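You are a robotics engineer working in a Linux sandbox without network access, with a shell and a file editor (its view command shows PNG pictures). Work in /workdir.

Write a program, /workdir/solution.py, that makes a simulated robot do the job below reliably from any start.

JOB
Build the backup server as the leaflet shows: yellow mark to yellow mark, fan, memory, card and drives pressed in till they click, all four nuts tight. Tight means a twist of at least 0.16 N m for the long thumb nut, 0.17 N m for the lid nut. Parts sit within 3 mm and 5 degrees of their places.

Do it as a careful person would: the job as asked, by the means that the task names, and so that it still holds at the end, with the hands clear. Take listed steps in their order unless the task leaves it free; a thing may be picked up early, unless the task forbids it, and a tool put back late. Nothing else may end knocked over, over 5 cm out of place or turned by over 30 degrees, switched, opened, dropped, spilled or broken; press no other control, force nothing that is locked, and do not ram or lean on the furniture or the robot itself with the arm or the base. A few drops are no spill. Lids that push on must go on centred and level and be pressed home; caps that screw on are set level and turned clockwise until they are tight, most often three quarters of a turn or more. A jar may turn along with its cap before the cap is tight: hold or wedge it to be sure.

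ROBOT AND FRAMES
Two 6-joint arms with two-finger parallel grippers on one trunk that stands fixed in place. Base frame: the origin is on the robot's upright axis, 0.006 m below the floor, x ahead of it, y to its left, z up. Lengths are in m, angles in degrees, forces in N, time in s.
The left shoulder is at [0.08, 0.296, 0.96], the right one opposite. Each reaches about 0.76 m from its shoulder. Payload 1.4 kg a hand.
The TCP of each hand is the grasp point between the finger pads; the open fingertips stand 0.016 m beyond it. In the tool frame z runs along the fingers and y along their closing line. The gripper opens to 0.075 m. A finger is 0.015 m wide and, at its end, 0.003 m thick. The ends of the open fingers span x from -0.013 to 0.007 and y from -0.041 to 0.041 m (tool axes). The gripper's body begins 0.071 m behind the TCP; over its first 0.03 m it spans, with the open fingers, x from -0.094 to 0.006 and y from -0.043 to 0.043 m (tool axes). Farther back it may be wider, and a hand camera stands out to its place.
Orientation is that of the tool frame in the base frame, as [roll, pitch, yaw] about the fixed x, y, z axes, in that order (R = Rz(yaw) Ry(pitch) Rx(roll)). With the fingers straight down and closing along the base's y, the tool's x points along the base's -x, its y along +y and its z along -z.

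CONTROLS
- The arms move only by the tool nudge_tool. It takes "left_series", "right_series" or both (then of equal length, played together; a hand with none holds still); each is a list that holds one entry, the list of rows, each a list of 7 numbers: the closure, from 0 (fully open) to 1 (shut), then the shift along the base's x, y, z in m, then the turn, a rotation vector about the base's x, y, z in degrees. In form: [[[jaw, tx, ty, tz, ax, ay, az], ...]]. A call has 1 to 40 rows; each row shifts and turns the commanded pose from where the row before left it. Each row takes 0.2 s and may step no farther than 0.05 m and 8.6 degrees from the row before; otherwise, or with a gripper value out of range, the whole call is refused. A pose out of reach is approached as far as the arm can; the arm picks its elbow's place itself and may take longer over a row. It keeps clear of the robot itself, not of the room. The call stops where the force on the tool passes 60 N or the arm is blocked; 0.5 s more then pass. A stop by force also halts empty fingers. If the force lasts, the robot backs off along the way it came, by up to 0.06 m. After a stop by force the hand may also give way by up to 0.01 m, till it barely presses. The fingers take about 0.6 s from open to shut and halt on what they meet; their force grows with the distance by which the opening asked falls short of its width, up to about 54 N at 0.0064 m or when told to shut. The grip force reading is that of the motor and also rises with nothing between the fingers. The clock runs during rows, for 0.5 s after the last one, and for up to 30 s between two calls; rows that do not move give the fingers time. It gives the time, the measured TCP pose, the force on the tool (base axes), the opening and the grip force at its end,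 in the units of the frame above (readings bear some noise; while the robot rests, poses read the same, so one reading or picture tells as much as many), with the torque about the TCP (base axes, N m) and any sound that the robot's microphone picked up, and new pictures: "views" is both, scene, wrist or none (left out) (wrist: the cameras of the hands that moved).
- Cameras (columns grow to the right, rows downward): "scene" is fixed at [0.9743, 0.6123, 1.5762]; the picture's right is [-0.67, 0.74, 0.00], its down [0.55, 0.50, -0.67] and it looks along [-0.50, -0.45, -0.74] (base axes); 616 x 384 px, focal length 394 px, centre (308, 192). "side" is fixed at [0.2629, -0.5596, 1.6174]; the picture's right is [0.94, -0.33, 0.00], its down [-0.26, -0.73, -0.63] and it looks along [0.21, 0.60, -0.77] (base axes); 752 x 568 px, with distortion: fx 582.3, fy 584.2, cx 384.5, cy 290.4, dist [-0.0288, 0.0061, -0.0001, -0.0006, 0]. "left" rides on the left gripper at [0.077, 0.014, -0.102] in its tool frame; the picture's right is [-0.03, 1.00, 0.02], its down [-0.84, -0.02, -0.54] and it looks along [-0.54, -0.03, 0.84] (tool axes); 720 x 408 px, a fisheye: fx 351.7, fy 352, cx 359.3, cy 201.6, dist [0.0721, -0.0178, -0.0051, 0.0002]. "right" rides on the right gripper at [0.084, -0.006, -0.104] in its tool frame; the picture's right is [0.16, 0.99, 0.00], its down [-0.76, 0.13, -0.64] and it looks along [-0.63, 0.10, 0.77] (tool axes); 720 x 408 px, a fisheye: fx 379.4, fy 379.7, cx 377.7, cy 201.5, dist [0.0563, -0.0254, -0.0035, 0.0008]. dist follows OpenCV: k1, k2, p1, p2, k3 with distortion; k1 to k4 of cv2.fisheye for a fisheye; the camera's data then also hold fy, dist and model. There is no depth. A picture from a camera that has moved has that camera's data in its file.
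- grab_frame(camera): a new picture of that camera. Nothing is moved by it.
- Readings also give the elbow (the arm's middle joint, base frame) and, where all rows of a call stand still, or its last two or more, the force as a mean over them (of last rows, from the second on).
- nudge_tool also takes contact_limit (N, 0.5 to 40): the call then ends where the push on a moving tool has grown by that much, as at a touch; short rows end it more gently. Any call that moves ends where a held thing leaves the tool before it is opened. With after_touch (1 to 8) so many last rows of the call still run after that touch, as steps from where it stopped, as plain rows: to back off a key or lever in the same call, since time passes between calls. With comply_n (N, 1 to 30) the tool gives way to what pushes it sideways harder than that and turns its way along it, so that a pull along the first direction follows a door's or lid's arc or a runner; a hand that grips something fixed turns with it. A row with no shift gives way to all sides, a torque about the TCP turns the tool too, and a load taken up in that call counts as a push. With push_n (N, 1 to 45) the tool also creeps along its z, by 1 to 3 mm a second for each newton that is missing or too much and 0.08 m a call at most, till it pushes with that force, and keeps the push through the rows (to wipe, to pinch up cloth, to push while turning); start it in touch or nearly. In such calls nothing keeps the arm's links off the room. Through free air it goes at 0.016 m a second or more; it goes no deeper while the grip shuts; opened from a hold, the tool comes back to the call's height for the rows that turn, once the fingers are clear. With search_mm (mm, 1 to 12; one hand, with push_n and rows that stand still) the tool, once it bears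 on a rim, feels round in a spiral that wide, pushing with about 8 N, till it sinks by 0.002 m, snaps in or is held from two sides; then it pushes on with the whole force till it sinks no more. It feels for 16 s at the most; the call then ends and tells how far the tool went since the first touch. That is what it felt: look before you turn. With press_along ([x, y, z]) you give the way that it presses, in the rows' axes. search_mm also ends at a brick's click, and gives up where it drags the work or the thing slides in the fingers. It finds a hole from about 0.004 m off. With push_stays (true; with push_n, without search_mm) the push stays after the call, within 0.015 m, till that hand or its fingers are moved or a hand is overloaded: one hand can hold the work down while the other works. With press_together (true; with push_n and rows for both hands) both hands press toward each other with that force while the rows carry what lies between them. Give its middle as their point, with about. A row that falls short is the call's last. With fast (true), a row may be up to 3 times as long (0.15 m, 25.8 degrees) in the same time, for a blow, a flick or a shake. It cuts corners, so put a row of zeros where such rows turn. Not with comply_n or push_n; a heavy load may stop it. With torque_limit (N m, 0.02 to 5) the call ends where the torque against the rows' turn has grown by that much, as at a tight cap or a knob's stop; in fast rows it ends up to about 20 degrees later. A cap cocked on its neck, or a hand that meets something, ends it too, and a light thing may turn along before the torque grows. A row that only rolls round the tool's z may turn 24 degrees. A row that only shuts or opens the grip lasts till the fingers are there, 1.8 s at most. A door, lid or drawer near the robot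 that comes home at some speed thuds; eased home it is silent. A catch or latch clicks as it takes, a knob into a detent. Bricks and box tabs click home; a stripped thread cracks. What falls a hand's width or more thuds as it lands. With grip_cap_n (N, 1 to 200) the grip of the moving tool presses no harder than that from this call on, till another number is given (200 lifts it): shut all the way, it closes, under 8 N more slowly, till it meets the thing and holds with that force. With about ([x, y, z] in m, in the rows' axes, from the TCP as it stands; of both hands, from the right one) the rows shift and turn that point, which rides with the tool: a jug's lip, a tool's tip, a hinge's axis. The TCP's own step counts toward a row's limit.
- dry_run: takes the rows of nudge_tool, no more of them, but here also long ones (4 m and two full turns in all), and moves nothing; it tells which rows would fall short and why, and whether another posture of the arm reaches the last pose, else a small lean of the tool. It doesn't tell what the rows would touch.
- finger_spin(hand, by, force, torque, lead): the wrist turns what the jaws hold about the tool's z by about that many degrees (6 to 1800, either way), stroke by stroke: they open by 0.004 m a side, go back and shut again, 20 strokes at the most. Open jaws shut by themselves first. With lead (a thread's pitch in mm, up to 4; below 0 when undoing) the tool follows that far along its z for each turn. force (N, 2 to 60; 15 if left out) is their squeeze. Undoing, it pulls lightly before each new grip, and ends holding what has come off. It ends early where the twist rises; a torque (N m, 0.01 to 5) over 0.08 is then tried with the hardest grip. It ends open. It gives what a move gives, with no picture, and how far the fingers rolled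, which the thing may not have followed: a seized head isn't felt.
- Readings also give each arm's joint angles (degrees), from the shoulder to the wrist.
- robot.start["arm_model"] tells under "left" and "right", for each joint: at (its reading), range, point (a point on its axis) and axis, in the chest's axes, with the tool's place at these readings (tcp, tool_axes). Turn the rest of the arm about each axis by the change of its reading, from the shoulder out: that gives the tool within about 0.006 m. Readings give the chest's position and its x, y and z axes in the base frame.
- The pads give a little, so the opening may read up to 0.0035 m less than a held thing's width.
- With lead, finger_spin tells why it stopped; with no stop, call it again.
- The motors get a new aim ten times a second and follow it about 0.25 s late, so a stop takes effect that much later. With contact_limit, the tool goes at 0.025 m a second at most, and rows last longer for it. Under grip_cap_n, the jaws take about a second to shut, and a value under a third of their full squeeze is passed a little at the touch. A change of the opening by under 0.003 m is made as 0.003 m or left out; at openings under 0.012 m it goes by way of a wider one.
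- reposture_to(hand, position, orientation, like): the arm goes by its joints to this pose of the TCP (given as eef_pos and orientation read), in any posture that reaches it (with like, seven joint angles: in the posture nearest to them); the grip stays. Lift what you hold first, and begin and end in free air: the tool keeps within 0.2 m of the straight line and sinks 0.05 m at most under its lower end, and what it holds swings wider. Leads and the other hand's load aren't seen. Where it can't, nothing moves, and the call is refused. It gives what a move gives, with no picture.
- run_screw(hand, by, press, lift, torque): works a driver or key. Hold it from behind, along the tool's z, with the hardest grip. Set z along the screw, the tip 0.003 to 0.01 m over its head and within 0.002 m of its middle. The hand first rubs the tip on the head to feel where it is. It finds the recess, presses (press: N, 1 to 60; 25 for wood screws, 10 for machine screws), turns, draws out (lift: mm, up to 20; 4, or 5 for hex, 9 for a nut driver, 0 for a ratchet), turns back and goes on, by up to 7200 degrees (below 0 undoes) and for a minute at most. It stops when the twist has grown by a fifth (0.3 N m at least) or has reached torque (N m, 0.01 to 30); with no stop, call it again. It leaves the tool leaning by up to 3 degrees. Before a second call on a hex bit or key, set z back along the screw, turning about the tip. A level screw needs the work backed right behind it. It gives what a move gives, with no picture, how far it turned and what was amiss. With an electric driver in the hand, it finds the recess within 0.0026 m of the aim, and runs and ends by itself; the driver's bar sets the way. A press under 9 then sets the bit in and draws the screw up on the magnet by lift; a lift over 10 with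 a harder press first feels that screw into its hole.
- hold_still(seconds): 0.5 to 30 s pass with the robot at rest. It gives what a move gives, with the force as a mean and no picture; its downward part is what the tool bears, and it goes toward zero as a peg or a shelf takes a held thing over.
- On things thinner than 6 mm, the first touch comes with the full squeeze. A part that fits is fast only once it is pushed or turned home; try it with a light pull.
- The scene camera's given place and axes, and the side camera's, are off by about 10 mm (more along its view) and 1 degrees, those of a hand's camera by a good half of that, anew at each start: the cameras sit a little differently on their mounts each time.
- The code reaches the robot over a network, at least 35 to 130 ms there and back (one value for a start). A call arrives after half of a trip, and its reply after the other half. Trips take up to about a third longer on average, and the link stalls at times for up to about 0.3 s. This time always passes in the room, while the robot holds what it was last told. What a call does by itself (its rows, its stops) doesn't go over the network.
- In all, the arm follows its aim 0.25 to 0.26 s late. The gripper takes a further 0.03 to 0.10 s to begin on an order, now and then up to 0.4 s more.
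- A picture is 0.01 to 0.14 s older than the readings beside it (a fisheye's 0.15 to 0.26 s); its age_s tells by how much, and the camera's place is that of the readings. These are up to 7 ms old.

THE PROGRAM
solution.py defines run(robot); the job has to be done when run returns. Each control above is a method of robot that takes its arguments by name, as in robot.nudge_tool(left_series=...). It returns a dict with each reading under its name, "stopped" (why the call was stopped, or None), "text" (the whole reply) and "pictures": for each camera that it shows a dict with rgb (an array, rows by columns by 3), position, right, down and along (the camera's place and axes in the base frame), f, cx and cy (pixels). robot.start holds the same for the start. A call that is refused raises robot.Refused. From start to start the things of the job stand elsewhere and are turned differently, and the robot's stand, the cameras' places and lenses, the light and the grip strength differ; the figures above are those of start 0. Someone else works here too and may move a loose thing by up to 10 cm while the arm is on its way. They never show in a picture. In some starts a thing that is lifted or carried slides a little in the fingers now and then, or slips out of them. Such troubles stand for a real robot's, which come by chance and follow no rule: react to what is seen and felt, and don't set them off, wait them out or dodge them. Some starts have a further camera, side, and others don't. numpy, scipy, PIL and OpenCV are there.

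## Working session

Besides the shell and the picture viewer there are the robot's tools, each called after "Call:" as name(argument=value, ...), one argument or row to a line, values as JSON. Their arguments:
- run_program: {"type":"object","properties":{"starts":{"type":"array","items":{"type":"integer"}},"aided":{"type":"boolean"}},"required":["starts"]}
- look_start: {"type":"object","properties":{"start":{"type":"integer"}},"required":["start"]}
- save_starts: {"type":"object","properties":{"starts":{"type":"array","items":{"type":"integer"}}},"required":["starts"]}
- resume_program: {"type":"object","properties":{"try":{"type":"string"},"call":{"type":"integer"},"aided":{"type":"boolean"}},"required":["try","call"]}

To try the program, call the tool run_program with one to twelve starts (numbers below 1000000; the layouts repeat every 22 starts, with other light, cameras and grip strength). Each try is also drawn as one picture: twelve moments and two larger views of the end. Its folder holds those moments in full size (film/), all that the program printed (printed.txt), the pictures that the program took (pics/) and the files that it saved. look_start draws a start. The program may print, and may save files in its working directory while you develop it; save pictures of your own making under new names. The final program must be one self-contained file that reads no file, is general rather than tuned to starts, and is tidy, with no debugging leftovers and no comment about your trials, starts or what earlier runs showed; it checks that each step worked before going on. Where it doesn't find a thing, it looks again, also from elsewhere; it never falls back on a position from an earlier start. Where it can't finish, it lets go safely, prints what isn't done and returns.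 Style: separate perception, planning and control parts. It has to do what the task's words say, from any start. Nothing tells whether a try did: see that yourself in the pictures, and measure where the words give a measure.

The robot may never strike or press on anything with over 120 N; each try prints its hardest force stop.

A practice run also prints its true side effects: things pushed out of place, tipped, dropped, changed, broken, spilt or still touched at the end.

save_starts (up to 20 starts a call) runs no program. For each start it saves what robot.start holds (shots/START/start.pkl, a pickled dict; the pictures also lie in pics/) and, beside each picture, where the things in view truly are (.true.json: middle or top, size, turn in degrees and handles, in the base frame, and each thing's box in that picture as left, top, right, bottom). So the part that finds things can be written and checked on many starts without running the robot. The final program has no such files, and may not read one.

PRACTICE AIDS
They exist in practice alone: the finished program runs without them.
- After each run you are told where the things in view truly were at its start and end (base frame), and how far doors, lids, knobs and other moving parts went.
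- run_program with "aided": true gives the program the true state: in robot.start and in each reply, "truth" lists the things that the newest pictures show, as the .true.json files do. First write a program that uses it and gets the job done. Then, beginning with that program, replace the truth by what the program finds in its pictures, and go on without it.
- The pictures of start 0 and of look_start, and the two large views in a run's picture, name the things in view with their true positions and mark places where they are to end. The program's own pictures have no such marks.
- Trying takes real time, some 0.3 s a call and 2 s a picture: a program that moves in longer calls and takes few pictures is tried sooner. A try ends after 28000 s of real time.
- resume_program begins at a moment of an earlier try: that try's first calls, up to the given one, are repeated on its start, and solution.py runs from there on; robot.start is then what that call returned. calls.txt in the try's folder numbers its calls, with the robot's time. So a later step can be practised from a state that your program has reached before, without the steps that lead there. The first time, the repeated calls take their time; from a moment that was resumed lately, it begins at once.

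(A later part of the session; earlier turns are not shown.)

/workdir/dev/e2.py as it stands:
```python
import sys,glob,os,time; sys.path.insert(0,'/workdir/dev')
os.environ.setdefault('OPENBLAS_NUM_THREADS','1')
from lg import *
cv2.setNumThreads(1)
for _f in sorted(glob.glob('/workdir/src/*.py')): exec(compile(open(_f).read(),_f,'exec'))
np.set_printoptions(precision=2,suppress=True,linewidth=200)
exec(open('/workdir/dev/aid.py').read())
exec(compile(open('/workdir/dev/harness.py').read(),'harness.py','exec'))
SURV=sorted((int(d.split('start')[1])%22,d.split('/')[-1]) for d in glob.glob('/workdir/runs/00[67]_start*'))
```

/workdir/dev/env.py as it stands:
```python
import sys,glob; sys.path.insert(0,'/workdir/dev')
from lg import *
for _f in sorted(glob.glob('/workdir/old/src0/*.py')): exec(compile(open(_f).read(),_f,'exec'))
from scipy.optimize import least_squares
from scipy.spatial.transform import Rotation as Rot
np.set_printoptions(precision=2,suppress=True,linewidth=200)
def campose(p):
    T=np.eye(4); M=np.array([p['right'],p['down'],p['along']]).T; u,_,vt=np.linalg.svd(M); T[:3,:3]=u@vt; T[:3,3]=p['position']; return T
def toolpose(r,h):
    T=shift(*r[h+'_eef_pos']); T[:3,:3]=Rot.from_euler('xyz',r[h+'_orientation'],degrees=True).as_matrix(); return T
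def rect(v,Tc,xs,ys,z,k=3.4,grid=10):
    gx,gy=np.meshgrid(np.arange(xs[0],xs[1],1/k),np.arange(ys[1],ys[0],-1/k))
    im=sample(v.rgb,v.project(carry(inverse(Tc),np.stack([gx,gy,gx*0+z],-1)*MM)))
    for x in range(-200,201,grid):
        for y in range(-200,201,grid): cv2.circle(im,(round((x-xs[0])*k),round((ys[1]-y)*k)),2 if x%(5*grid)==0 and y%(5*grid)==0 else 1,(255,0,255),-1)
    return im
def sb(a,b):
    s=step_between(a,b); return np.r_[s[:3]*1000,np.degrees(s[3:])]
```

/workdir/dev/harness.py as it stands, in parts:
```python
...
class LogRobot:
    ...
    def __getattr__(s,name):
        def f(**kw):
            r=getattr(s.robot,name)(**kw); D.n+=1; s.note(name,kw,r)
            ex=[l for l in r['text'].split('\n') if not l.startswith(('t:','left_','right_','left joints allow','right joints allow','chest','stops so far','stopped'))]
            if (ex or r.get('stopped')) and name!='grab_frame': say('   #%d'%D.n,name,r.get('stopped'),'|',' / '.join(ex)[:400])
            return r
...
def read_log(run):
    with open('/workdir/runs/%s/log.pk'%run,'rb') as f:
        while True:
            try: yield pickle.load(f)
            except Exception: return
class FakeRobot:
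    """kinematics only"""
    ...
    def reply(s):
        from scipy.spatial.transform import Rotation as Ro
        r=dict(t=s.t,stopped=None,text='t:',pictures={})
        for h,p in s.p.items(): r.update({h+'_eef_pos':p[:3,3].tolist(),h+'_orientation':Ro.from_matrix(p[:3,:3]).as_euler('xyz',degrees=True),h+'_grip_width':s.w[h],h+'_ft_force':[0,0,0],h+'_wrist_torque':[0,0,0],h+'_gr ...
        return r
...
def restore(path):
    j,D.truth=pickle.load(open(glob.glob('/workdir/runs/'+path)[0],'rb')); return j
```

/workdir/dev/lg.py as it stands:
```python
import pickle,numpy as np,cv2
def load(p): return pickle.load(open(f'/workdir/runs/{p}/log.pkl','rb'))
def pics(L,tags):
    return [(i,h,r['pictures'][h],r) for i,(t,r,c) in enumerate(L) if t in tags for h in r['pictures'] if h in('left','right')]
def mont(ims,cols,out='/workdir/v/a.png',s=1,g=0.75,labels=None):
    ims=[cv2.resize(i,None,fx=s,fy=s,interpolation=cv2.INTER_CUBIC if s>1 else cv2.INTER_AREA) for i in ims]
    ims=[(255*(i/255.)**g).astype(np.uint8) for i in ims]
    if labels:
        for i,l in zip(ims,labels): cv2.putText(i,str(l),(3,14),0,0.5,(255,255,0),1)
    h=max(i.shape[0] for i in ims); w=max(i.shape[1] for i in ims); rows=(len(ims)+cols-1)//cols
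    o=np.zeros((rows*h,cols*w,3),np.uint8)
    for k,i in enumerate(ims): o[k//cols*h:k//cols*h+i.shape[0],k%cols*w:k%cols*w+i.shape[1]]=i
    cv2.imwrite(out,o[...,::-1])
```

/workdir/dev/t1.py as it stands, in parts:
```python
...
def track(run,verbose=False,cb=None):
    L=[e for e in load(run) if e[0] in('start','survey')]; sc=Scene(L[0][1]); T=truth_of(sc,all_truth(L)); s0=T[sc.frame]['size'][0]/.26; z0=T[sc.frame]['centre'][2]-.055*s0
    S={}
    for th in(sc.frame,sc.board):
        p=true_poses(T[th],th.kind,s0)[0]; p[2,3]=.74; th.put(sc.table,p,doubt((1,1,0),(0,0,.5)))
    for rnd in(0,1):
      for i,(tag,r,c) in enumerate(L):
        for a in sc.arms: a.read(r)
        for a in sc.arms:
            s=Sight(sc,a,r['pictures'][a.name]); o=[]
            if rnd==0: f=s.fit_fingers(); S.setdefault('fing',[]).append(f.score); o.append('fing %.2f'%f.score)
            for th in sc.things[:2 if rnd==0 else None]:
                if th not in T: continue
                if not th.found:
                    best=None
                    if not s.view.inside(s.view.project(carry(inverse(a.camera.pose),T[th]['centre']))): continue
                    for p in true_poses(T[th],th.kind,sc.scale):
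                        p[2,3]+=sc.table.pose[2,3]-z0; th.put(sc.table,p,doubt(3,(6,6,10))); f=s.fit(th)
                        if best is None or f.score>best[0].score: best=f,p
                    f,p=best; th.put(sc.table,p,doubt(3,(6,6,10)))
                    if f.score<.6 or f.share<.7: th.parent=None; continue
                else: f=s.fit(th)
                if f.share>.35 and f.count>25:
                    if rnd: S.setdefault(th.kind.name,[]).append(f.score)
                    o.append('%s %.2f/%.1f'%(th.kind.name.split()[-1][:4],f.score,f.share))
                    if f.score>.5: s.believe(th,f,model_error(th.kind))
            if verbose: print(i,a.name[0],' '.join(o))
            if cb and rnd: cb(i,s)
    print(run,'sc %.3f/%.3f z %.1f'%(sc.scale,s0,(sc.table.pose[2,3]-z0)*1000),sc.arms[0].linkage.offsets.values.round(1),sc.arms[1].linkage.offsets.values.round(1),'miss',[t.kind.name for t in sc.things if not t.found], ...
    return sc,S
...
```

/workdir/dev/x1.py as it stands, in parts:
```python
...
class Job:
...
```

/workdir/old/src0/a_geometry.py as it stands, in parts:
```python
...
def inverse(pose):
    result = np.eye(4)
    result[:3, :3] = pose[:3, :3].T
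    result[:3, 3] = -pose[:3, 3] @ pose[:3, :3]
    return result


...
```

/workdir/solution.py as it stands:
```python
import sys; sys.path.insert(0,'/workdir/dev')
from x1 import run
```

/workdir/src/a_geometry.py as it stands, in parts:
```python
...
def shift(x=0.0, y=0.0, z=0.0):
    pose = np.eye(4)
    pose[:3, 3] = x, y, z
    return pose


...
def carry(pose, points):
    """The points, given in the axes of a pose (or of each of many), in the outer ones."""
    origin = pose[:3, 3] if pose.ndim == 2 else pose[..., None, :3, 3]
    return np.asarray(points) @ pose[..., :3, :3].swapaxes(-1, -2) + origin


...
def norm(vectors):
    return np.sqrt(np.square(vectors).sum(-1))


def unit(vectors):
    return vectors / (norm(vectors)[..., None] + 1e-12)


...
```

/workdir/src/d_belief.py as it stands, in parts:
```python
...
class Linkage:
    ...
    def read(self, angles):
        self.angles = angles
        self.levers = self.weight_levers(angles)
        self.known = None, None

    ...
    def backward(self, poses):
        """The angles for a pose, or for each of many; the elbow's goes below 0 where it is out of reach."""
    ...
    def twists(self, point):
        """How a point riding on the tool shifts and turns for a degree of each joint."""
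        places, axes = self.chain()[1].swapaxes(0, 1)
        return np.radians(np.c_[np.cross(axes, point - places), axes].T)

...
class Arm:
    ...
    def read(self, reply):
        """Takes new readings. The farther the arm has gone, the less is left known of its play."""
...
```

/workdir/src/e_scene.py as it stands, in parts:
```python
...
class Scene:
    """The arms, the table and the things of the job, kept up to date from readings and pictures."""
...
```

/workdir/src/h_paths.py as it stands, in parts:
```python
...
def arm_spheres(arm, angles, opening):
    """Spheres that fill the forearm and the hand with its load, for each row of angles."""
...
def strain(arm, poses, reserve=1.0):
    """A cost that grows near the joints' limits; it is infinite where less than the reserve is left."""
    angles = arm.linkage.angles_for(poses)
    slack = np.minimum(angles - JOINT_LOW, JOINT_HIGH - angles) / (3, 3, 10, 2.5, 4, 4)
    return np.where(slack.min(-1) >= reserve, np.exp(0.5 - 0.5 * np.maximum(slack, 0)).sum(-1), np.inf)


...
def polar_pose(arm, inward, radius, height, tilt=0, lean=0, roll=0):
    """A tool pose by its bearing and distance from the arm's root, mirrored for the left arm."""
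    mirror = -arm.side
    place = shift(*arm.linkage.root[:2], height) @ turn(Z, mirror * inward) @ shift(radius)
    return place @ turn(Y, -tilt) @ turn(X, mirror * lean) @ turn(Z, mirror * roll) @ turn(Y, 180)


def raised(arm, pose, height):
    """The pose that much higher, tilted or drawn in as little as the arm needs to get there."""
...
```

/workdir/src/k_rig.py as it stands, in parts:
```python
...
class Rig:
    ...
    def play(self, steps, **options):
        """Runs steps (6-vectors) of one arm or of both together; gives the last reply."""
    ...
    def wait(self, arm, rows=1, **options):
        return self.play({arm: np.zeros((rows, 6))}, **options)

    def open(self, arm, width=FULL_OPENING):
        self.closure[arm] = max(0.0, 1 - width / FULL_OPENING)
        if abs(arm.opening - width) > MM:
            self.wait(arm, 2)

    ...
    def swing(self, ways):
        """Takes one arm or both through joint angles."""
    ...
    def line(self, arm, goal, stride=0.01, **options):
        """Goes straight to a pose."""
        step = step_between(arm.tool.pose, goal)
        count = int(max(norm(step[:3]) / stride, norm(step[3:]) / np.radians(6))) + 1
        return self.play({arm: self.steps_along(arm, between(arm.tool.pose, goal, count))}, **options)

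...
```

View /workdir/v/a.png

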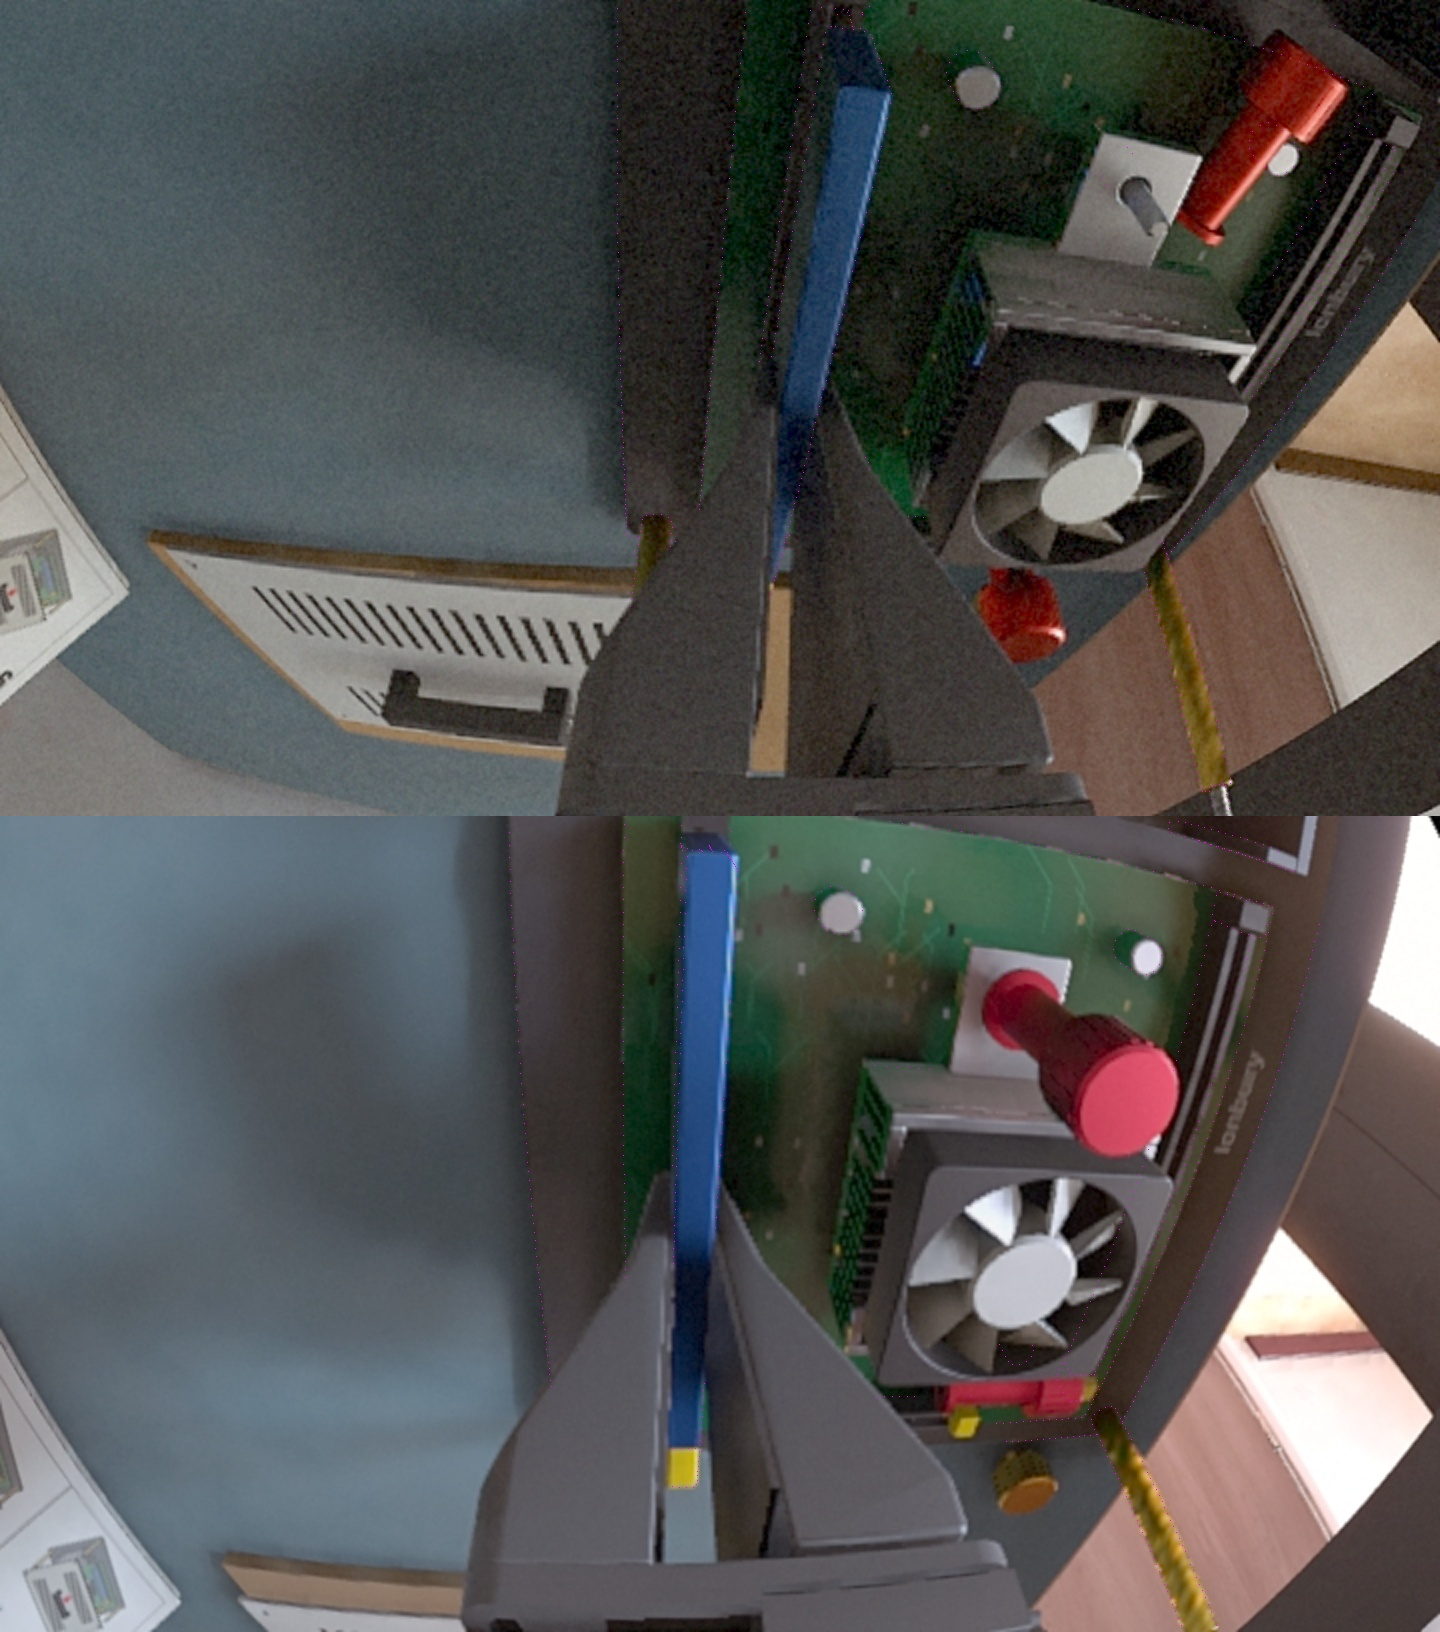

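```bash
cd /workdir/dev; cat > d.py <<'E'
from x1 import *
import e2
e2.NEAR=.3
sc=pickle.load(open('/workdir/runs/009_start33/sc_18.pkl','rb'))
S=[arm_spheres(a,a.linkage.angles[None],a.opening)[0] for a in sc.arms]
d=norm(S[0][:,None,:3]-S[1][:,:3])-S[0][:,None,3]-S[1][:,3]; i,j=np.unravel_index(d.argmin(),d.shape)
print(d.min(),[(carry(inverse(a.tool.pose),s[:3])*1000,s[3]) for a,s in zip(sc.arms,(S[0][i],S[1][j]))],[a.reading for a in sc.arms])
for n,(name,kw,r) in enumerate(read_log('009_start33')):
    if n in(17,34,310): print(r['text'][:330], r['right_joint angles'])
    if n>310: break
E
python d.py; sed -i 's/th.put(sc.table,p,doubt((1,1,0),(0,0,.5)))/th.put(sc.table,p,doubt((1,1,3*(th is sc.frame)),(0,0,.5)))/' t1.py; cat > t2.py <<'E'
from t1 import *
import t1
t1.print=lambda *a:0
for lay,run in SURV[int(sys.argv[1])::2]:
    sc,S=track(run); print(lay,np.array([t.local[2,3]*1000/sc.scale for t in sc.things]).round(1))
E
(python t2.py 0 > /tmp/o0 2>&1 &  python t2.py 1 > /tmp/o1 2>&1; wait); cat /tmp/o0 /tmp/o1
```

```text
0.040946583334600134 [(array([ -44.9 ,   -1.42, -201.83]), np.float64(0.04600000008940697)), (array([  92.72,   -3.8 , -108.37]), np.float64(0.026000000536441803))] [array([[ 0.38,  0.91,  0.18,  0.43],
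       [ 0.87, -0.42,  0.26,  0.07],
       [ 0.32,  0.06, -0.95,  0.89],
       [ 0.  ,  0.  ,  0.  ,  1.  ]]), array([[-0.61,  0.78, -0.15,  0.47],
       [ 0.74,  0.62,  0.26, -0.14],
       [ 0.29,  0.05, -0.95,  0.89],
       [ 0.  ,  0.  ,  0.  ,  1.  ]])]
t: 53.9
left_eef_pos: [0.4331, 0.075, 0.8904]
left_orientation: [176.3, -18.4, 66.5]
left_ft_force: [-1.3, 1.5, -0.9]
left_wrist_torque: [-0.03, 0.06, 0.03]
left_grip_width: 0.0401
left_gripper_force: 0.1
left_joint angles: [43.3, 43.9, 0.0, 69.6, 69.3, 108.5, -70.3]
left_elbow: [0.208, 0.1609, 1.15]
right_eef_pos: [0.4737, -0.1 [10.2, 52.0, 0.0, 54.8, 79.1, 73.7, 60.6]
t: 82.2
left_eef_pos: [0.3013, 0.0812, 0.89]
left_orientation: [177.0, -18.6, 65.8]
left_ft_force: [0.2, -0.9, -0.2]
left_wrist_torque: [-0.04, -0.03, -0.01]
left_grip_width: 0.0403
left_gripper_force: 0.1
left_joint angles: [57.1, 25.6, 0.0, 99.4, 62.8, 107.2, -56.3]
left_elbow: [0.133, 0.188, 1.198]
right_eef_pos: [0.312, -0.1 [16.0, 17.6, 0.0, 112.0, 56.1, 72.3, 66.7]
t: 638.9
left_eef_pos: [0.2799, 0.447, 0.9897]
left_orientation: [179.5, 3.9, -147.1]
left_ft_force: [1.1, -0.6, -0.1]
left_wrist_torque: [-0.01, -0.03, -0.02]
left_grip_width: 0.0403
left_gripper_force: 0.1
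left_joint angles: [-33.4, 4.3, 0.0, 97.3, 74.4, 90.5, -0.5]
left_elbow: [0.0929, 0.3219, 1.223]
right_eef_pos: [0.5708, - [6.7, 59.9, 0.0, 30.8, 84.3, 99.2, 90.8]
0 [ 2.   0.  15.7  7.   7.2 15.4 -0.9  7.1  9.2  8.  12.2  8.   9.3  7.3 -0.7]
2 [ 2.1  0.  15.5 -0.7 13.7 12.5 -2.6  6.3  7.8  8.9 12.1  8.2 10.5  0.8 -0.2]
4 [ 2.1  0.  15.8 -1.   7.5 14.9  7.4  7.3  7.5  8.3  7.5  7.6  9.2  0.5  1.5]
6 [ 2.4  0.  15.4  5.9  7.2 13.9 -1.2  7.   7.1  7.6  7.2  6.8  9.5  8.8 -0.1]
8 [ 1.2  0.  15.2  5.1  7.4  7.2  7.3  6.8  6.9  7.6  6.7  6.8  7.3 -0.5 -1.4]
10 [ 1.6  0.  15.3  7.6 14.3 15.5 -0.2  7.   7.3  7.7  4.3  7.1  6.9 -0.6  6.6]
12 [ 1.8  0.  16.   7.9  7.6  7.8  7.2  7.8  7.5  8.1  7.8  7.7  7.4  9.7  0.1]
14 [ 1.4  0.  16.2  0.3 11.   7.7 -0.7  8.4  8.6  7.7  8.3  7.2  7.1 -1.5 -3. ]
16 [ 1.6  0.  15.4  5.   8.   7.7  7.4  7.1  7.4 18.5  4.3  6.9  7.4 -0.9 -0.9]
18 [ 1.2  0.  15.7  7.7 15.  15.2 -0.3  7.4  6.9  6.6  7.4  7.3  7.1 -0.5 -0.3]
20 [ 1.9  0.  16.1  8.2  7.5  9.7 -1.9  7.4  7.2  8.   7.4  6.6  7.3  6.8  4.4]
1 [ 0.7  0.  16.1  8.5 15.9  7.7 -1.5  8.9  7.4  5.8  6.8  6.7  7.9  0.1  0.5]
3 [ 1.5  0.  15.5  6.   6.  19.4 -1.1  7.1  7.2  7.8  6.1  5.9  8.1  1.3  1.5]
5 [ 1.2  0.  15.4  0.4 15.9 15.5  8.3  7.6  7.4 20.3  7.1  6.8  6.5  0.6 -0.4]
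7 [ 2.6  0.  15.4  7.1  7.8 15.3  6.6  7.7  8.   8.8  8.3  8.1  7.2  0.8 -0.6]
9 [ 1.8  0.  16.7  7.7  7.4  7.2 -1.3  7.8  7.3  8.   7.2  7.5  9.1  0.1  0.4]
11 [ 1.   0.  15.2 -2.7  6.2  6.7 -0.9  6.5  6.7  5.9  6.2  6.4  7.2  0.  -0.9]
13 [ 1.5  0.  15.5  8.3  7.7  7.7 -0.2  7.3  7.1  7.7  7.   6.8  6.7 -0.7 -0.1]
15 [ 1.4  0.  15.7  5.5  7.8  7.6  3.7  8.   7.7  7.2  6.8  7.6  7.6 -0.8  8.6]
17 [ 2.4  0.  15.8  7.5 14.3 27.3  5.1  8.4  7.9  7.9  8.   9.3  7.9  7.6 -0.9]
19 [ 1.7  0.  15.6  8.2 14.7  7.4 -0.3  7.1  8.   6.3  8.4  2.5  7.8 -0.2 -0.3]
21 [ 0.9  0.  14.8 -1.4 14.9 14.1 -0.7  7.   6.7  7.4  8.5  7.   6.6 -2.7 -1.1]
```

```bash
cd /workdir/dev; cat fit_frame.py; python - <<'E'
import pickle
from env import *
d=pickle.load(open('frame.pkl','rb')); print(d[0] if isinstance(d,tuple) else type(d))
E
```

```text
from ba import *
import fit_finger as ff
Pd,MOUNT=pickle.load(open('/workdir/dev/finger.pkl','rb')); FM=Model(ff.finger(Par(Pd)))
def hands(s,h,w): return lambda cam:[Body(b.model,cam@inverse(MOUNT[s,h])@b.pose,1) for b in ff.hand_bodies(h,w,FM)]
P=Par(pz=5,px=130,py=98,bx0=-110,bx1=60,by=76,bz=10,bz0=8,sx=-13,g=17,gz=12,so=22.5,si=19.5,sz=15,st=44,sr=2.5,stz=31,cx=56,cy=35,cr=4,cz=14,my=61,ml=69,mw=3.5,mz=16,me=76,mew=4,mez=18,kx=-98,kl=22,kw=4,kz=18,ke=29,kew=5.5,kez=20,tx=-50,ty=-37,tl=14,d1=80,d2=110,dw=7.5,di=5,dy0=44,dy1=51,dy2=54,dz=32,dfz=10,qx=120,qy=88,qr=5,qz=96,qsr=2.5,ql=110,qs=103)
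def frame(P):
    S=[box(P.px,P.py,(0,P.pz),BLACK),box((P.bx0,P.bx1),P.by,(P.bz0,P.bz),GREEN),box((P.sx-P.so,P.sx+P.so),P.so,(P.bz,P.gz-.1),BLACK),box((P.sx-P.g,P.sx+P.g),P.g,(P.gz-.1,P.gz),GOLD),
       prism([(P.tx,P.ty),(P.tx+P.tl,P.ty),(P.tx,P.ty+P.tl)],(P.bz,P.bz+.1),YELLOW),
       box((P.kx-P.kw,P.kx+P.kw),P.kl,(P.bz,P.kz),BLACK),box((P.kx-P.kew,P.kx+P.kew),(-P.ke,-P.kl),(P.bz,P.kez),YELLOW),box((P.kx-P.kew,P.kx+P.kew),(P.kl,P.ke),(P.bz,P.kez),BLACK)]
    for a in(1,-1):
        S+=[box((P.sx-P.so,P.sx+P.so),(a*P.si,a*P.so),(P.gz-.1,P.sz),BLACK),box((P.sx+a*P.si,P.sx+a*P.so),P.si,(P.gz-.1,P.sz),BLACK),cylinder(P.sx+a*P.st,0,P.sr,(P.bz,P.stz),STEEL),
            box((P.sx-P.ml,P.sx+P.ml),(a*P.my-P.mw,a*P.my+P.mw),(P.bz,P.mz),BLACK)]
        for b in(1,-1):
            S+=[cylinder(P.sx+a*P.cx,b*P.cy,P.cr,(P.bz,P.cz),STEEL),box((P.sx+b*P.ml,P.sx+b*P.me),(a*P.my-P.mew,a*P.my+P.mew),(P.bz,P.mez),BLACK if b>0 else YELLOW),
                cylinder(a*P.qx,b*P.qy,min(P.qr,5),(P.pz,P.qz),BRASS),cylinder(a*P.qx,b*P.qy,P.qsr,(P.qz,P.ql if a==b else P.qs),STEEL)]
    for d in(P.d1,P.d2):
        S.append(box((d-P.dw,d+P.dw),P.dy2,(P.pz,P.dfz),BLACK))
        for a in(1,-1):
            S.append(box((d-P.dw,d+P.dw),(a*P.dy1,a*P.dy2),(P.dfz,P.dz),BLACK))
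            S+=[box((d+b*P.di,d+b*P.dw),(a*P.dy0,a*P.dy1),(P.dfz,P.dz),BLACK) for b in(1,-1)]
    return S
F=shift(.427,.16,.7365)@turn(Z,169); SC=1.004
if __name__=='__main__':
    P.qr=4.8
    G=[]
    for s in(34,12,56):
        L=load(f'004_start{s}')
        for i,h,p,r in pics(L,['frame','framec']):
            G.append(dict(cam=toolpose(r,h)@MOUNT[s,h],items=[(View(p),F,SC,hands(s,h,.075))],name=(s,i,h)))
        for g in G:
            if g['name'][0]==s: multistart(frame,P,g,6,.008,[30,20,12,6,4],good=.35 if s==34 else .6)
        GG=[g for g in G if g['q'][1]>.3]
        adjust(frame,P,[k for k in P if k not in('px',)],GG,[6,4,3,3])
    for g in G: multistart(frame,P,g,10,.01,[20,12,6,4,3],good=.6)
    adjust(frame,P,[k for k in P if k not in('px',)],G,[3,3])
    pickle.dump((dict(P),{g['name']:(g['cam'],g['q']) for g in G}),open('frame.pkl','wb'))
    m=Model(frame(P)); ims=[]
    for g in G:
        if g['name'] in[(34,22,'left'),(34,2,'left'),(34,11,'left')]:
            v=g['items'][0][0]; ims.append(overlay(v,g['cam'],[Body(m,F,SC)]+hands(34,'left',.075)(g['cam']),k=3,only=1,roi=(1600,620)))
    mont(ims,1,g=1)
{'pz': np.float64(4.7522690046345915), 'px': 130, 'py': np.float64(97.82687470214299), 'bx0': np.float64(-113.85466546529678), 'bx1': np.float64(54.24427817148704), 'by': np.float64(74.96883971713861), 'bz': np.float64(10.187157687161474), 'bz0': np.float64(9.645510525198766), 'sx': np.float64(-19.985912415383677), 'g': np.float64(16.203568741920407), 'gz': np.float64(16.29003417835515), 'so': np.float64(22.392955998572376), 'si': np.float64(22.289870716185504), 'sz': np.float64(10.242111310659224), 'st': np.float64(46.14123370889313), 'sr': np.float64(1.2702189501466388), 'stz': np.float64(33.95837057874251), 'cx': np.float64(55.462386475855176), 'cy':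 np.float64(34.37184896159834), 'cr': np.float64(4.0584446114715), 'cz': np.float64(11.758015284436729), 'my': np.float64(59.92387187848941), 'ml': np.float64(66.65455366406002), 'mw': np.float64(4.01116657517143), 'mz': np.float64(16.62168692230518), 'me': np.float64(73.82662627166565), 'mew': np.float64(3.947202563968161), 'mez': np.float64(20.40510907894734), 'kx': np.float64(-103.08795159322148), 'kl': np.float64(20.036935992658627), 'kw': np.float64(4.216404123512472), 'kz': np.float64(17.158577485247328), 'ke': np.float64(27.311763453038836), 'kew': np.float64(3.896586732622338), 'kez': np.float64(20.087281109827025), 'tx': np.float64(-56.29646773166127), 'ty': np.float64(-36.259609504955925), 'tl': np.float64(15.074390221968567), 'd1': np.float64(88.44194883299863), 'd2': np.float64(102.2885116915383), 'dw': np.float64(9.80603107301658), 'di': np.float64(6.703668966976437), 'dy0': np.float64(41.2793792078812), 'dy1': np.float64(58.255783966224485), 'dy2': np.float64(61.408768271996294), 'dz': np.float64(36.553985644343356), 'dfz': np.float64(18.486602184578718), 'qx': np.float64(119.97444150857021), 'qy': np.float64(87.9586996164854), 'qr': np.float64(13.472181538826243), 'qz': np.float64(94.11868842209452), 'qsr': np.float64(2.4269943292623175), 'ql': np.float64(107.3026151676055), 'qs': np.float64(100.71360263340941)}
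```

```bash
cd /workdir/dev; cat > d.py <<'E'
from e2 import *
for run in('005_start0','005_start1','005_start12','004_start34','004_start56'):
  L=load(run); sc=Scene(L[0][1])
  for a in sc.arms:
    E=[];T=[]
    for tag,r,c in L[1:]:
        if 'left_eef_pos' not in r or 'out of reach' in r['text'] or r['stopped']: break
        a.read(r); P=np.eye(4); P[:3,3],P[:3,:3]=c[a.name]
        E.append(a.linkage.backward(P)-a.linkage.angles); T.append(np.degrees(a.linkage.twists(a.reading[:3,3])).T@np.r_[a.force,r[a.name+'_wrist_torque']])
    E=np.array(E);T=np.array(T)
    if len(E)<20 or E.std(0).max()<.05 or run[2]=='4': continue
    print(run,a.name,len(E))
    for j in range(6):
        p=np.polyfit(E[:,j],T[:,j],1); print(j,'Nm/deg %.3f off %.2f res %.3f'%(p[0],p[1],(T[:,j]-np.polyval(p,E[:,j])).std()),'err',np.percentile(E[:,j],[0,10,50,90,100]),'tau',np.percentile(T[:,j],[0,10,90,100]))
E
python d.py; tail -22 ../runs/005_start1/say.txt | cut -c1-110
```

```text
005_start0 right 85
0 Nm/deg -0.863 off -0.00 res 0.192 err [-0.19 -0.07  0.01  0.19  0.32] tau [-0.57 -0.32  0.23  0.41]
1 Nm/deg 0.486 off 0.29 res 0.351 err [-0.74 -0.69 -0.42  0.13  0.36] tau [-0.92 -0.33  0.51  1.73]
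2 Nm/deg -2.380 off 0.76 res 0.678 err [-0.26 -0.02  0.27  0.6   0.78] tau [-2.75 -0.77  1.01  3.58]
3 Nm/deg 1.483 off 0.35 res 0.595 err [-0.53 -0.47 -0.22  0.    0.17] tau [-2.13 -0.56  0.77  2.45]
4 Nm/deg -0.015 off -0.00 res 0.094 err [-0.12 -0.03  0.23  0.32  0.37] tau [-0.23 -0.14  0.11  0.2 ]
5 Nm/deg -0.148 off -0.01 res 0.049 err [-0.59 -0.3   0.1   0.33  0.47] tau [-0.2  -0.08  0.07  0.17]
005_start12 right 60
0 Nm/deg -0.370 off 0.00 res 0.202 err [-0.38 -0.3  -0.15 -0.05  0.11] tau [-0.48 -0.23  0.33  0.46]
1 Nm/deg 0.279 off 0.23 res 0.393 err [-0.62 -0.43 -0.1   0.17  0.41] tau [-0.86 -0.3   0.59  1.53]
2 Nm/deg -1.035 off 0.53 res 0.751 err [-0.73 -0.12  0.2   0.41  0.7 ] tau [-2.35 -0.55  1.13  2.46]
3 Nm/deg -0.358 off 0.08 res 0.557 err [-0.93 -0.59 -0.35 -0.15  0.13] tau [-1.82 -0.49  0.81  1.64]
4 Nm/deg 0.082 off -0.02 res 0.097 err [-0.26 -0.16 -0.03  0.17  0.4 ] tau [-0.24 -0.14  0.08  0.27]
5 Nm/deg -0.118 off -0.00 res 0.047 err [-0.4  -0.19 -0.02  0.18  0.33] tau [-0.14 -0.07  0.06  0.14]
left_eef_pos: [0.2533, 0.0998, 1.0059]
left_orientation: [179.4, -0.5, 179.8]
left_ft_force: [0.2, -0.1, -0.4]
left_wrist_torque: [-0.01, 0.01, 0.0]
left_grip_width: 0.075
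left_gripper_force: 0.1
left_joint angles: [40.2, 9.4, 0.0, 88.7, 82.8, 90.1, 40.1]
left_elbow: [0.1082, 0.2589, 1.2201]
right_eef_pos: [0.41, -0.0814, 0.8263]
right_orientation: [-179.6, 22.3, -161.9]
right_ft_force: [4.2, 0.1, 0.4]
right_wrist_torque: [0.09, 0.01, -0.1]
right_grip_width: 0.0093
right_gripper_force: 59.9
right_joint angles: [32.9, 28.5, 0.0, 105.3, 24.7, 96.0, 13.8]
right_elbow: [0.1819, -0.2213, 1.1919]
right joints allow a turn about the tool's z of: [100.0, -130.0]
chest position: [-0.0001, 0.0001, 0.96]
chest axes: [[1.0, 0.0, 0.0], [0.0, 1.0, 0.0], [0.0, 0.0, 1.0]]
{'name': 'server frame', 'centre': [0.531, 0.002, 0.797], 'size': [0.252, 0.19, 0.107], 'yaw': -110.0, 'tilt':
8  right t 16.6 err mm [-0.7  0.7 -1.6] deg [-0.2  0.  -0.4] F [0.0, 0.1, -0.5] q [33.8, 28.3, 0.0, 105.5, 26.
9  right t 17.8 err mm [-1.4 -0.4 -3.8] deg [-0.5  0.3 -0.2] F [-0.6, -0.6, -0.7] q [33.7, 22.0, 0.0, 95.6, 43
```

```bash
cd /workdir; cat > dev/x2.py <<'E'
from x1 import *
@guarded
def run(robot):
    j=Job(robot); sc=j.scene; rig=j.rig; L,R=sc.arms
    z=[t for t in D.truth if t['name']=='server frame'][0]['foot_top_z'][0]
    def goto(a,P): rig.swing({a:[a.linkage.angles,a.linkage.backward(P)]})
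    def short(r): return ' '.join(l for l in r['text'].split('\n') if not l.startswith(('t:','left_','right_','left joints allow','right joints allow','chest')))[:260]
    # handover closeness
    def tool(p,zdir,xdir):
        P=shift(*p); zz=unit(np.array(zdir,float)); yy=unit(np.cross(zz,xdir)); P[:3,:3]=np.array([np.cross(yy,zz),yy,zz]).T; return P
    c=np.array([.40,0,.95])
    for name,(lz,lx),(rz,rx) in (('opp',((.4,-1,-.3),(0,0,1)),((.4,1,-.3),(0,0,1))),('v90',((.2,-.7,-.7),(-1,0,0)),((.2,.7,-.7),(-1,0,0))),('v90b',((.2,-.7,-.7),(-.3,1,0)),((.2,.7,-.7),(-1,0,0))),('opp2',((.5,-1,-.3),(0,0,-1)),((.5,1,-.3),(-1,0,0)))):
        A=tool(c,lz,lx); B=tool(c,rz,rx)
        say(name,L.linkage.backward(A),R.linkage.backward(B))
        if not np.isfinite(strain(L,A,0)+strain(R,B,0)+strain(R,B@shift(z=-.1),0)): continue
        rig.closure[L]=.85; rig.closure[R]=.6
        goto(R,B@shift(z=-.12)); goto(L,A)
        r=rig.line(R,B@shift(z=-.036),.004)
        S=[arm_spheres(a,a.linkage.angles[None],a.opening)[0] for a in sc.arms]
        d=norm(S[0][:,None,:3]-S[1][:,:3])-S[0][:,None,3]-S[1][:,3]; say(' reached',sb(B,R.tool.pose),'gap',d.min())
        rig.line(R,B@shift(z=-.12))
    goto(L,polar_pose(L,-35,.25,.99))
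    rig.closure[R]=1.
    for az,r,roll in((45,.38,0),(40,.44,90)):
        P=polar_pose(R,az,r,z+.2,0,0,roll); goto(R,raised(R,polar_pose(R,az,r,z,0,0,roll),.18)); rig.line(R,polar_pose(R,az,r,z+.04,0,0,roll))
        rig.play({R:[[0,0,-.004,0,0,0]]*12},contact_limit=3); say('touch',D.n,R.reading[2,3]-z,R.force)
        rig.play({R:[[0,0,.004,0,0,0]]}); P0=R.reading
        def st(*v):
            v=np.array(v)*np.repeat([MM,np.pi/180],3); rig.play({R:[v/2]*2+[0*v]*4}); say(D.n,sb(P0,R.reading),D.last['right_mean force'],D.last['right_wrist_torque'])
        for d in(2,2,2,2,2,4,8): st(0,0,-d,0,0,0)
        for k,m in((0,8),(1,8),(5,4),(3,3),(4,3)):
            for f in(1,-2,1): st(*np.eye(6)[k]*m*f)
        st(0,0,-15,0,0,0); st(0,0,40,0,0,0); P0=R.reading
        for f in(5,15,35):
            rig.wait(R,15,push_n=f,push_stays=True); say('push',f,D.n,sb(P0,R.reading),D.last['right_mean force'],R.force,D.last['right_wrist_torque'])
        st(0,0,5,0,0,0); st(0,0,10,0,0,0); st(0,0,20,0,0,0); st(0,0,40,0,0,0)
        rig.line(R,raised(R,polar_pose(R,az,r,z,0,0,roll),.18))
E
sed -i 's/x1/x2/' solution.py; cd dev; cat > t5.py <<'E'
import importlib,sys
m=importlib.import_module(sys.argv[1]); from x1 import *
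j=restore('009_start15/ck_survey*'); os.chdir('/tmp'); open('say.txt','w'); fr=FakeRobot(j.scene); fr.start['pictures']=next(read_log('009_start15'))[2]['pictures']; m.run(fr); os.system('head -12 say.txt; tail -5 say.txt')
E
python t5.py x2
```

```text
opp [ -26.95   23.41  129.34  -42.42   39.43 -166.76] [ 26.95  23.41 129.34 -42.42 -39.43 166.76]
v90 [-27.03  19.92  87.7   37.04  31.83 -42.15] [ 27.03  19.92  87.7   37.04 -31.83  42.15]
 reached [ -7.13 -24.95  24.95  -0.    -0.    -0.  ] gap 0.002860576196980941
v90b [-34.07  15.5   88.14  37.8   27.59  29.08] [ 27.03  19.92  87.7   37.04 -31.83  42.15]
 reached [ -7.13 -24.95  24.95   0.    -0.    -0.  ] gap -0.003119424536182165
opp2 [-31.37   8.13 122.23 -22.79  30.85   9.22] [ 24.18  17.68 120.74 -29.3  -37.68  70.66]
 reached [-15.55 -31.1    9.33   0.     0.     0.  ] gap 0.006228151290119651
touch 16 -0.007999999999999896 [0 0 0]
Traceback (most recent call last):
  File "/workdir/dev/x1.py", line 139, in run
    try: fn(LogRobot(robot))
         ~~^^^^^^^^^^^^^^^^^
  File "/workdir/dev/x2.py", line 29, in st
    v=np.array(v)*np.repeat([MM,np.pi/180],3); rig.play({R:[v/2]*2+[0*v]*4}); say(D.n,sb(P0,R.reading),D.last['right_mean force'],D.last['right_wrist_torque'])
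                                                                                                       ~~~~~~^^^^^^^^^^^^^^^^^^^^
KeyError: 'right_mean force'

p.repeat([MM,np.pi/180],3); rig.play({R:[v/2]*2+[0*v]*4}); say(D.n,sb(P0,R.reading),D.last['right_mean force'],D.last['right_wrist_torque'])
                                                                                                       ~~~~~~^^^^^^^^^^^^^^^^^^^^
KeyError: 'right_mean force'
```

```bash
cd /workdir; sed -i 's/(40,.44,90)/(47,.44,90)/; s/z=-.036/z=-.039/' dev/x2.py; sed -i "s/h+'_ft_force':\[0,0,0\],/h+'_ft_force':[0,0,0],h+'_mean force':[0,0,0],/" dev/harness.py
```

```text
(no output)
```

Call:
run_program(
  starts=[15],
  aided=true,
)

```text
start 15: the program ran to its end; ended at 189 s after 85 calls; force stops 0; side effects: none; picture: runs/010_start15/film.png
truly, at the start (base frame, m): server frame middle [0.533, 0.004, 0.797], turned -84.0 degrees; processor middle [0.4, -0.238, 0.762], turned -153.0 degrees; heat sink middle [0.353, -0.378, 0.763], turned 172.0 degrees; server lid middle [0.494, 0.282, 0.768], turned -169.0 degrees; long thumb nut middle [0.462, -0.373, 0.772], turned -149.0 degrees; long thumb nut middle [0.542, -0.378, 0.772], turned -95.0 degrees; processor fan middle [0.52, -0.452, 0.756], turned -134.0 degrees; memory module middle [0.466, -0.28, 0.768], turned -86.0 degrees; memory module middle [0.504, -0.277, 0.768], turned -86.0 degrees; network card middle [0.542, -0.273, 0.779], turned -176.0 degrees; backup drive middle [0.583, -0.271, 0.786], turned 4.0 degrees; backup drive middle [0.639, -0.244, 0.786], turned 4.0 degrees; lid nut middle [0.342, 0.081, 0.753], turned 162.0 degrees; lid nut middle [0.318, 0.31, 0.762], turned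 -98.0 degrees; lid board middle [0.464, 0.271, 0.749], turned -82.0 degrees; server parts board middle [0.507, -0.31, 0.758], turned -86.0 degrees
truly, at the end (base frame, m): server frame middle [0.533, 0.004, 0.797], turned -84.0 degrees; processor middle [0.4, -0.238, 0.762], turned -153.0 degrees; heat sink middle [0.353, -0.378, 0.763], turned 172.0 degrees; server lid middle [0.494, 0.282, 0.768], turned -169.0 degrees; long thumb nut middle [0.462, -0.373, 0.772], turned -149.0 degrees; long thumb nut middle [0.542, -0.378, 0.772], turned -95.0 degrees; processor fan middle [0.52, -0.452, 0.756], turned -134.0 degrees; memory module middle [0.466, -0.28, 0.768], turned -86.0 degrees; memory module middle [0.504, -0.277, 0.768], turned -86.0 degrees; network card middle [0.542, -0.273, 0.779], turned -176.0 degrees; backup drive middle [0.583, -0.271, 0.786], turned 4.0 degrees; backup drive middle [0.639, -0.244, 0.786], turned 4.0 degrees; lid nut middle [0.342, 0.081, 0.753], turned 162.0 degrees; lid nut middle [0.318, 0.31, 0.762], turned -98.0 degrees; lid board middle [0.464, 0.271, 0.749], turned -82.0 degrees; door lever middle [0.025, 0.712, 1.025], turned to -0.0 degrees (shut 0.0, open 40.0)
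truly, parts that move: door lever turns from 0 (shut) to 40 (open) degrees: -0 at the start, -0 to -0 on the way, -0 at the end
```

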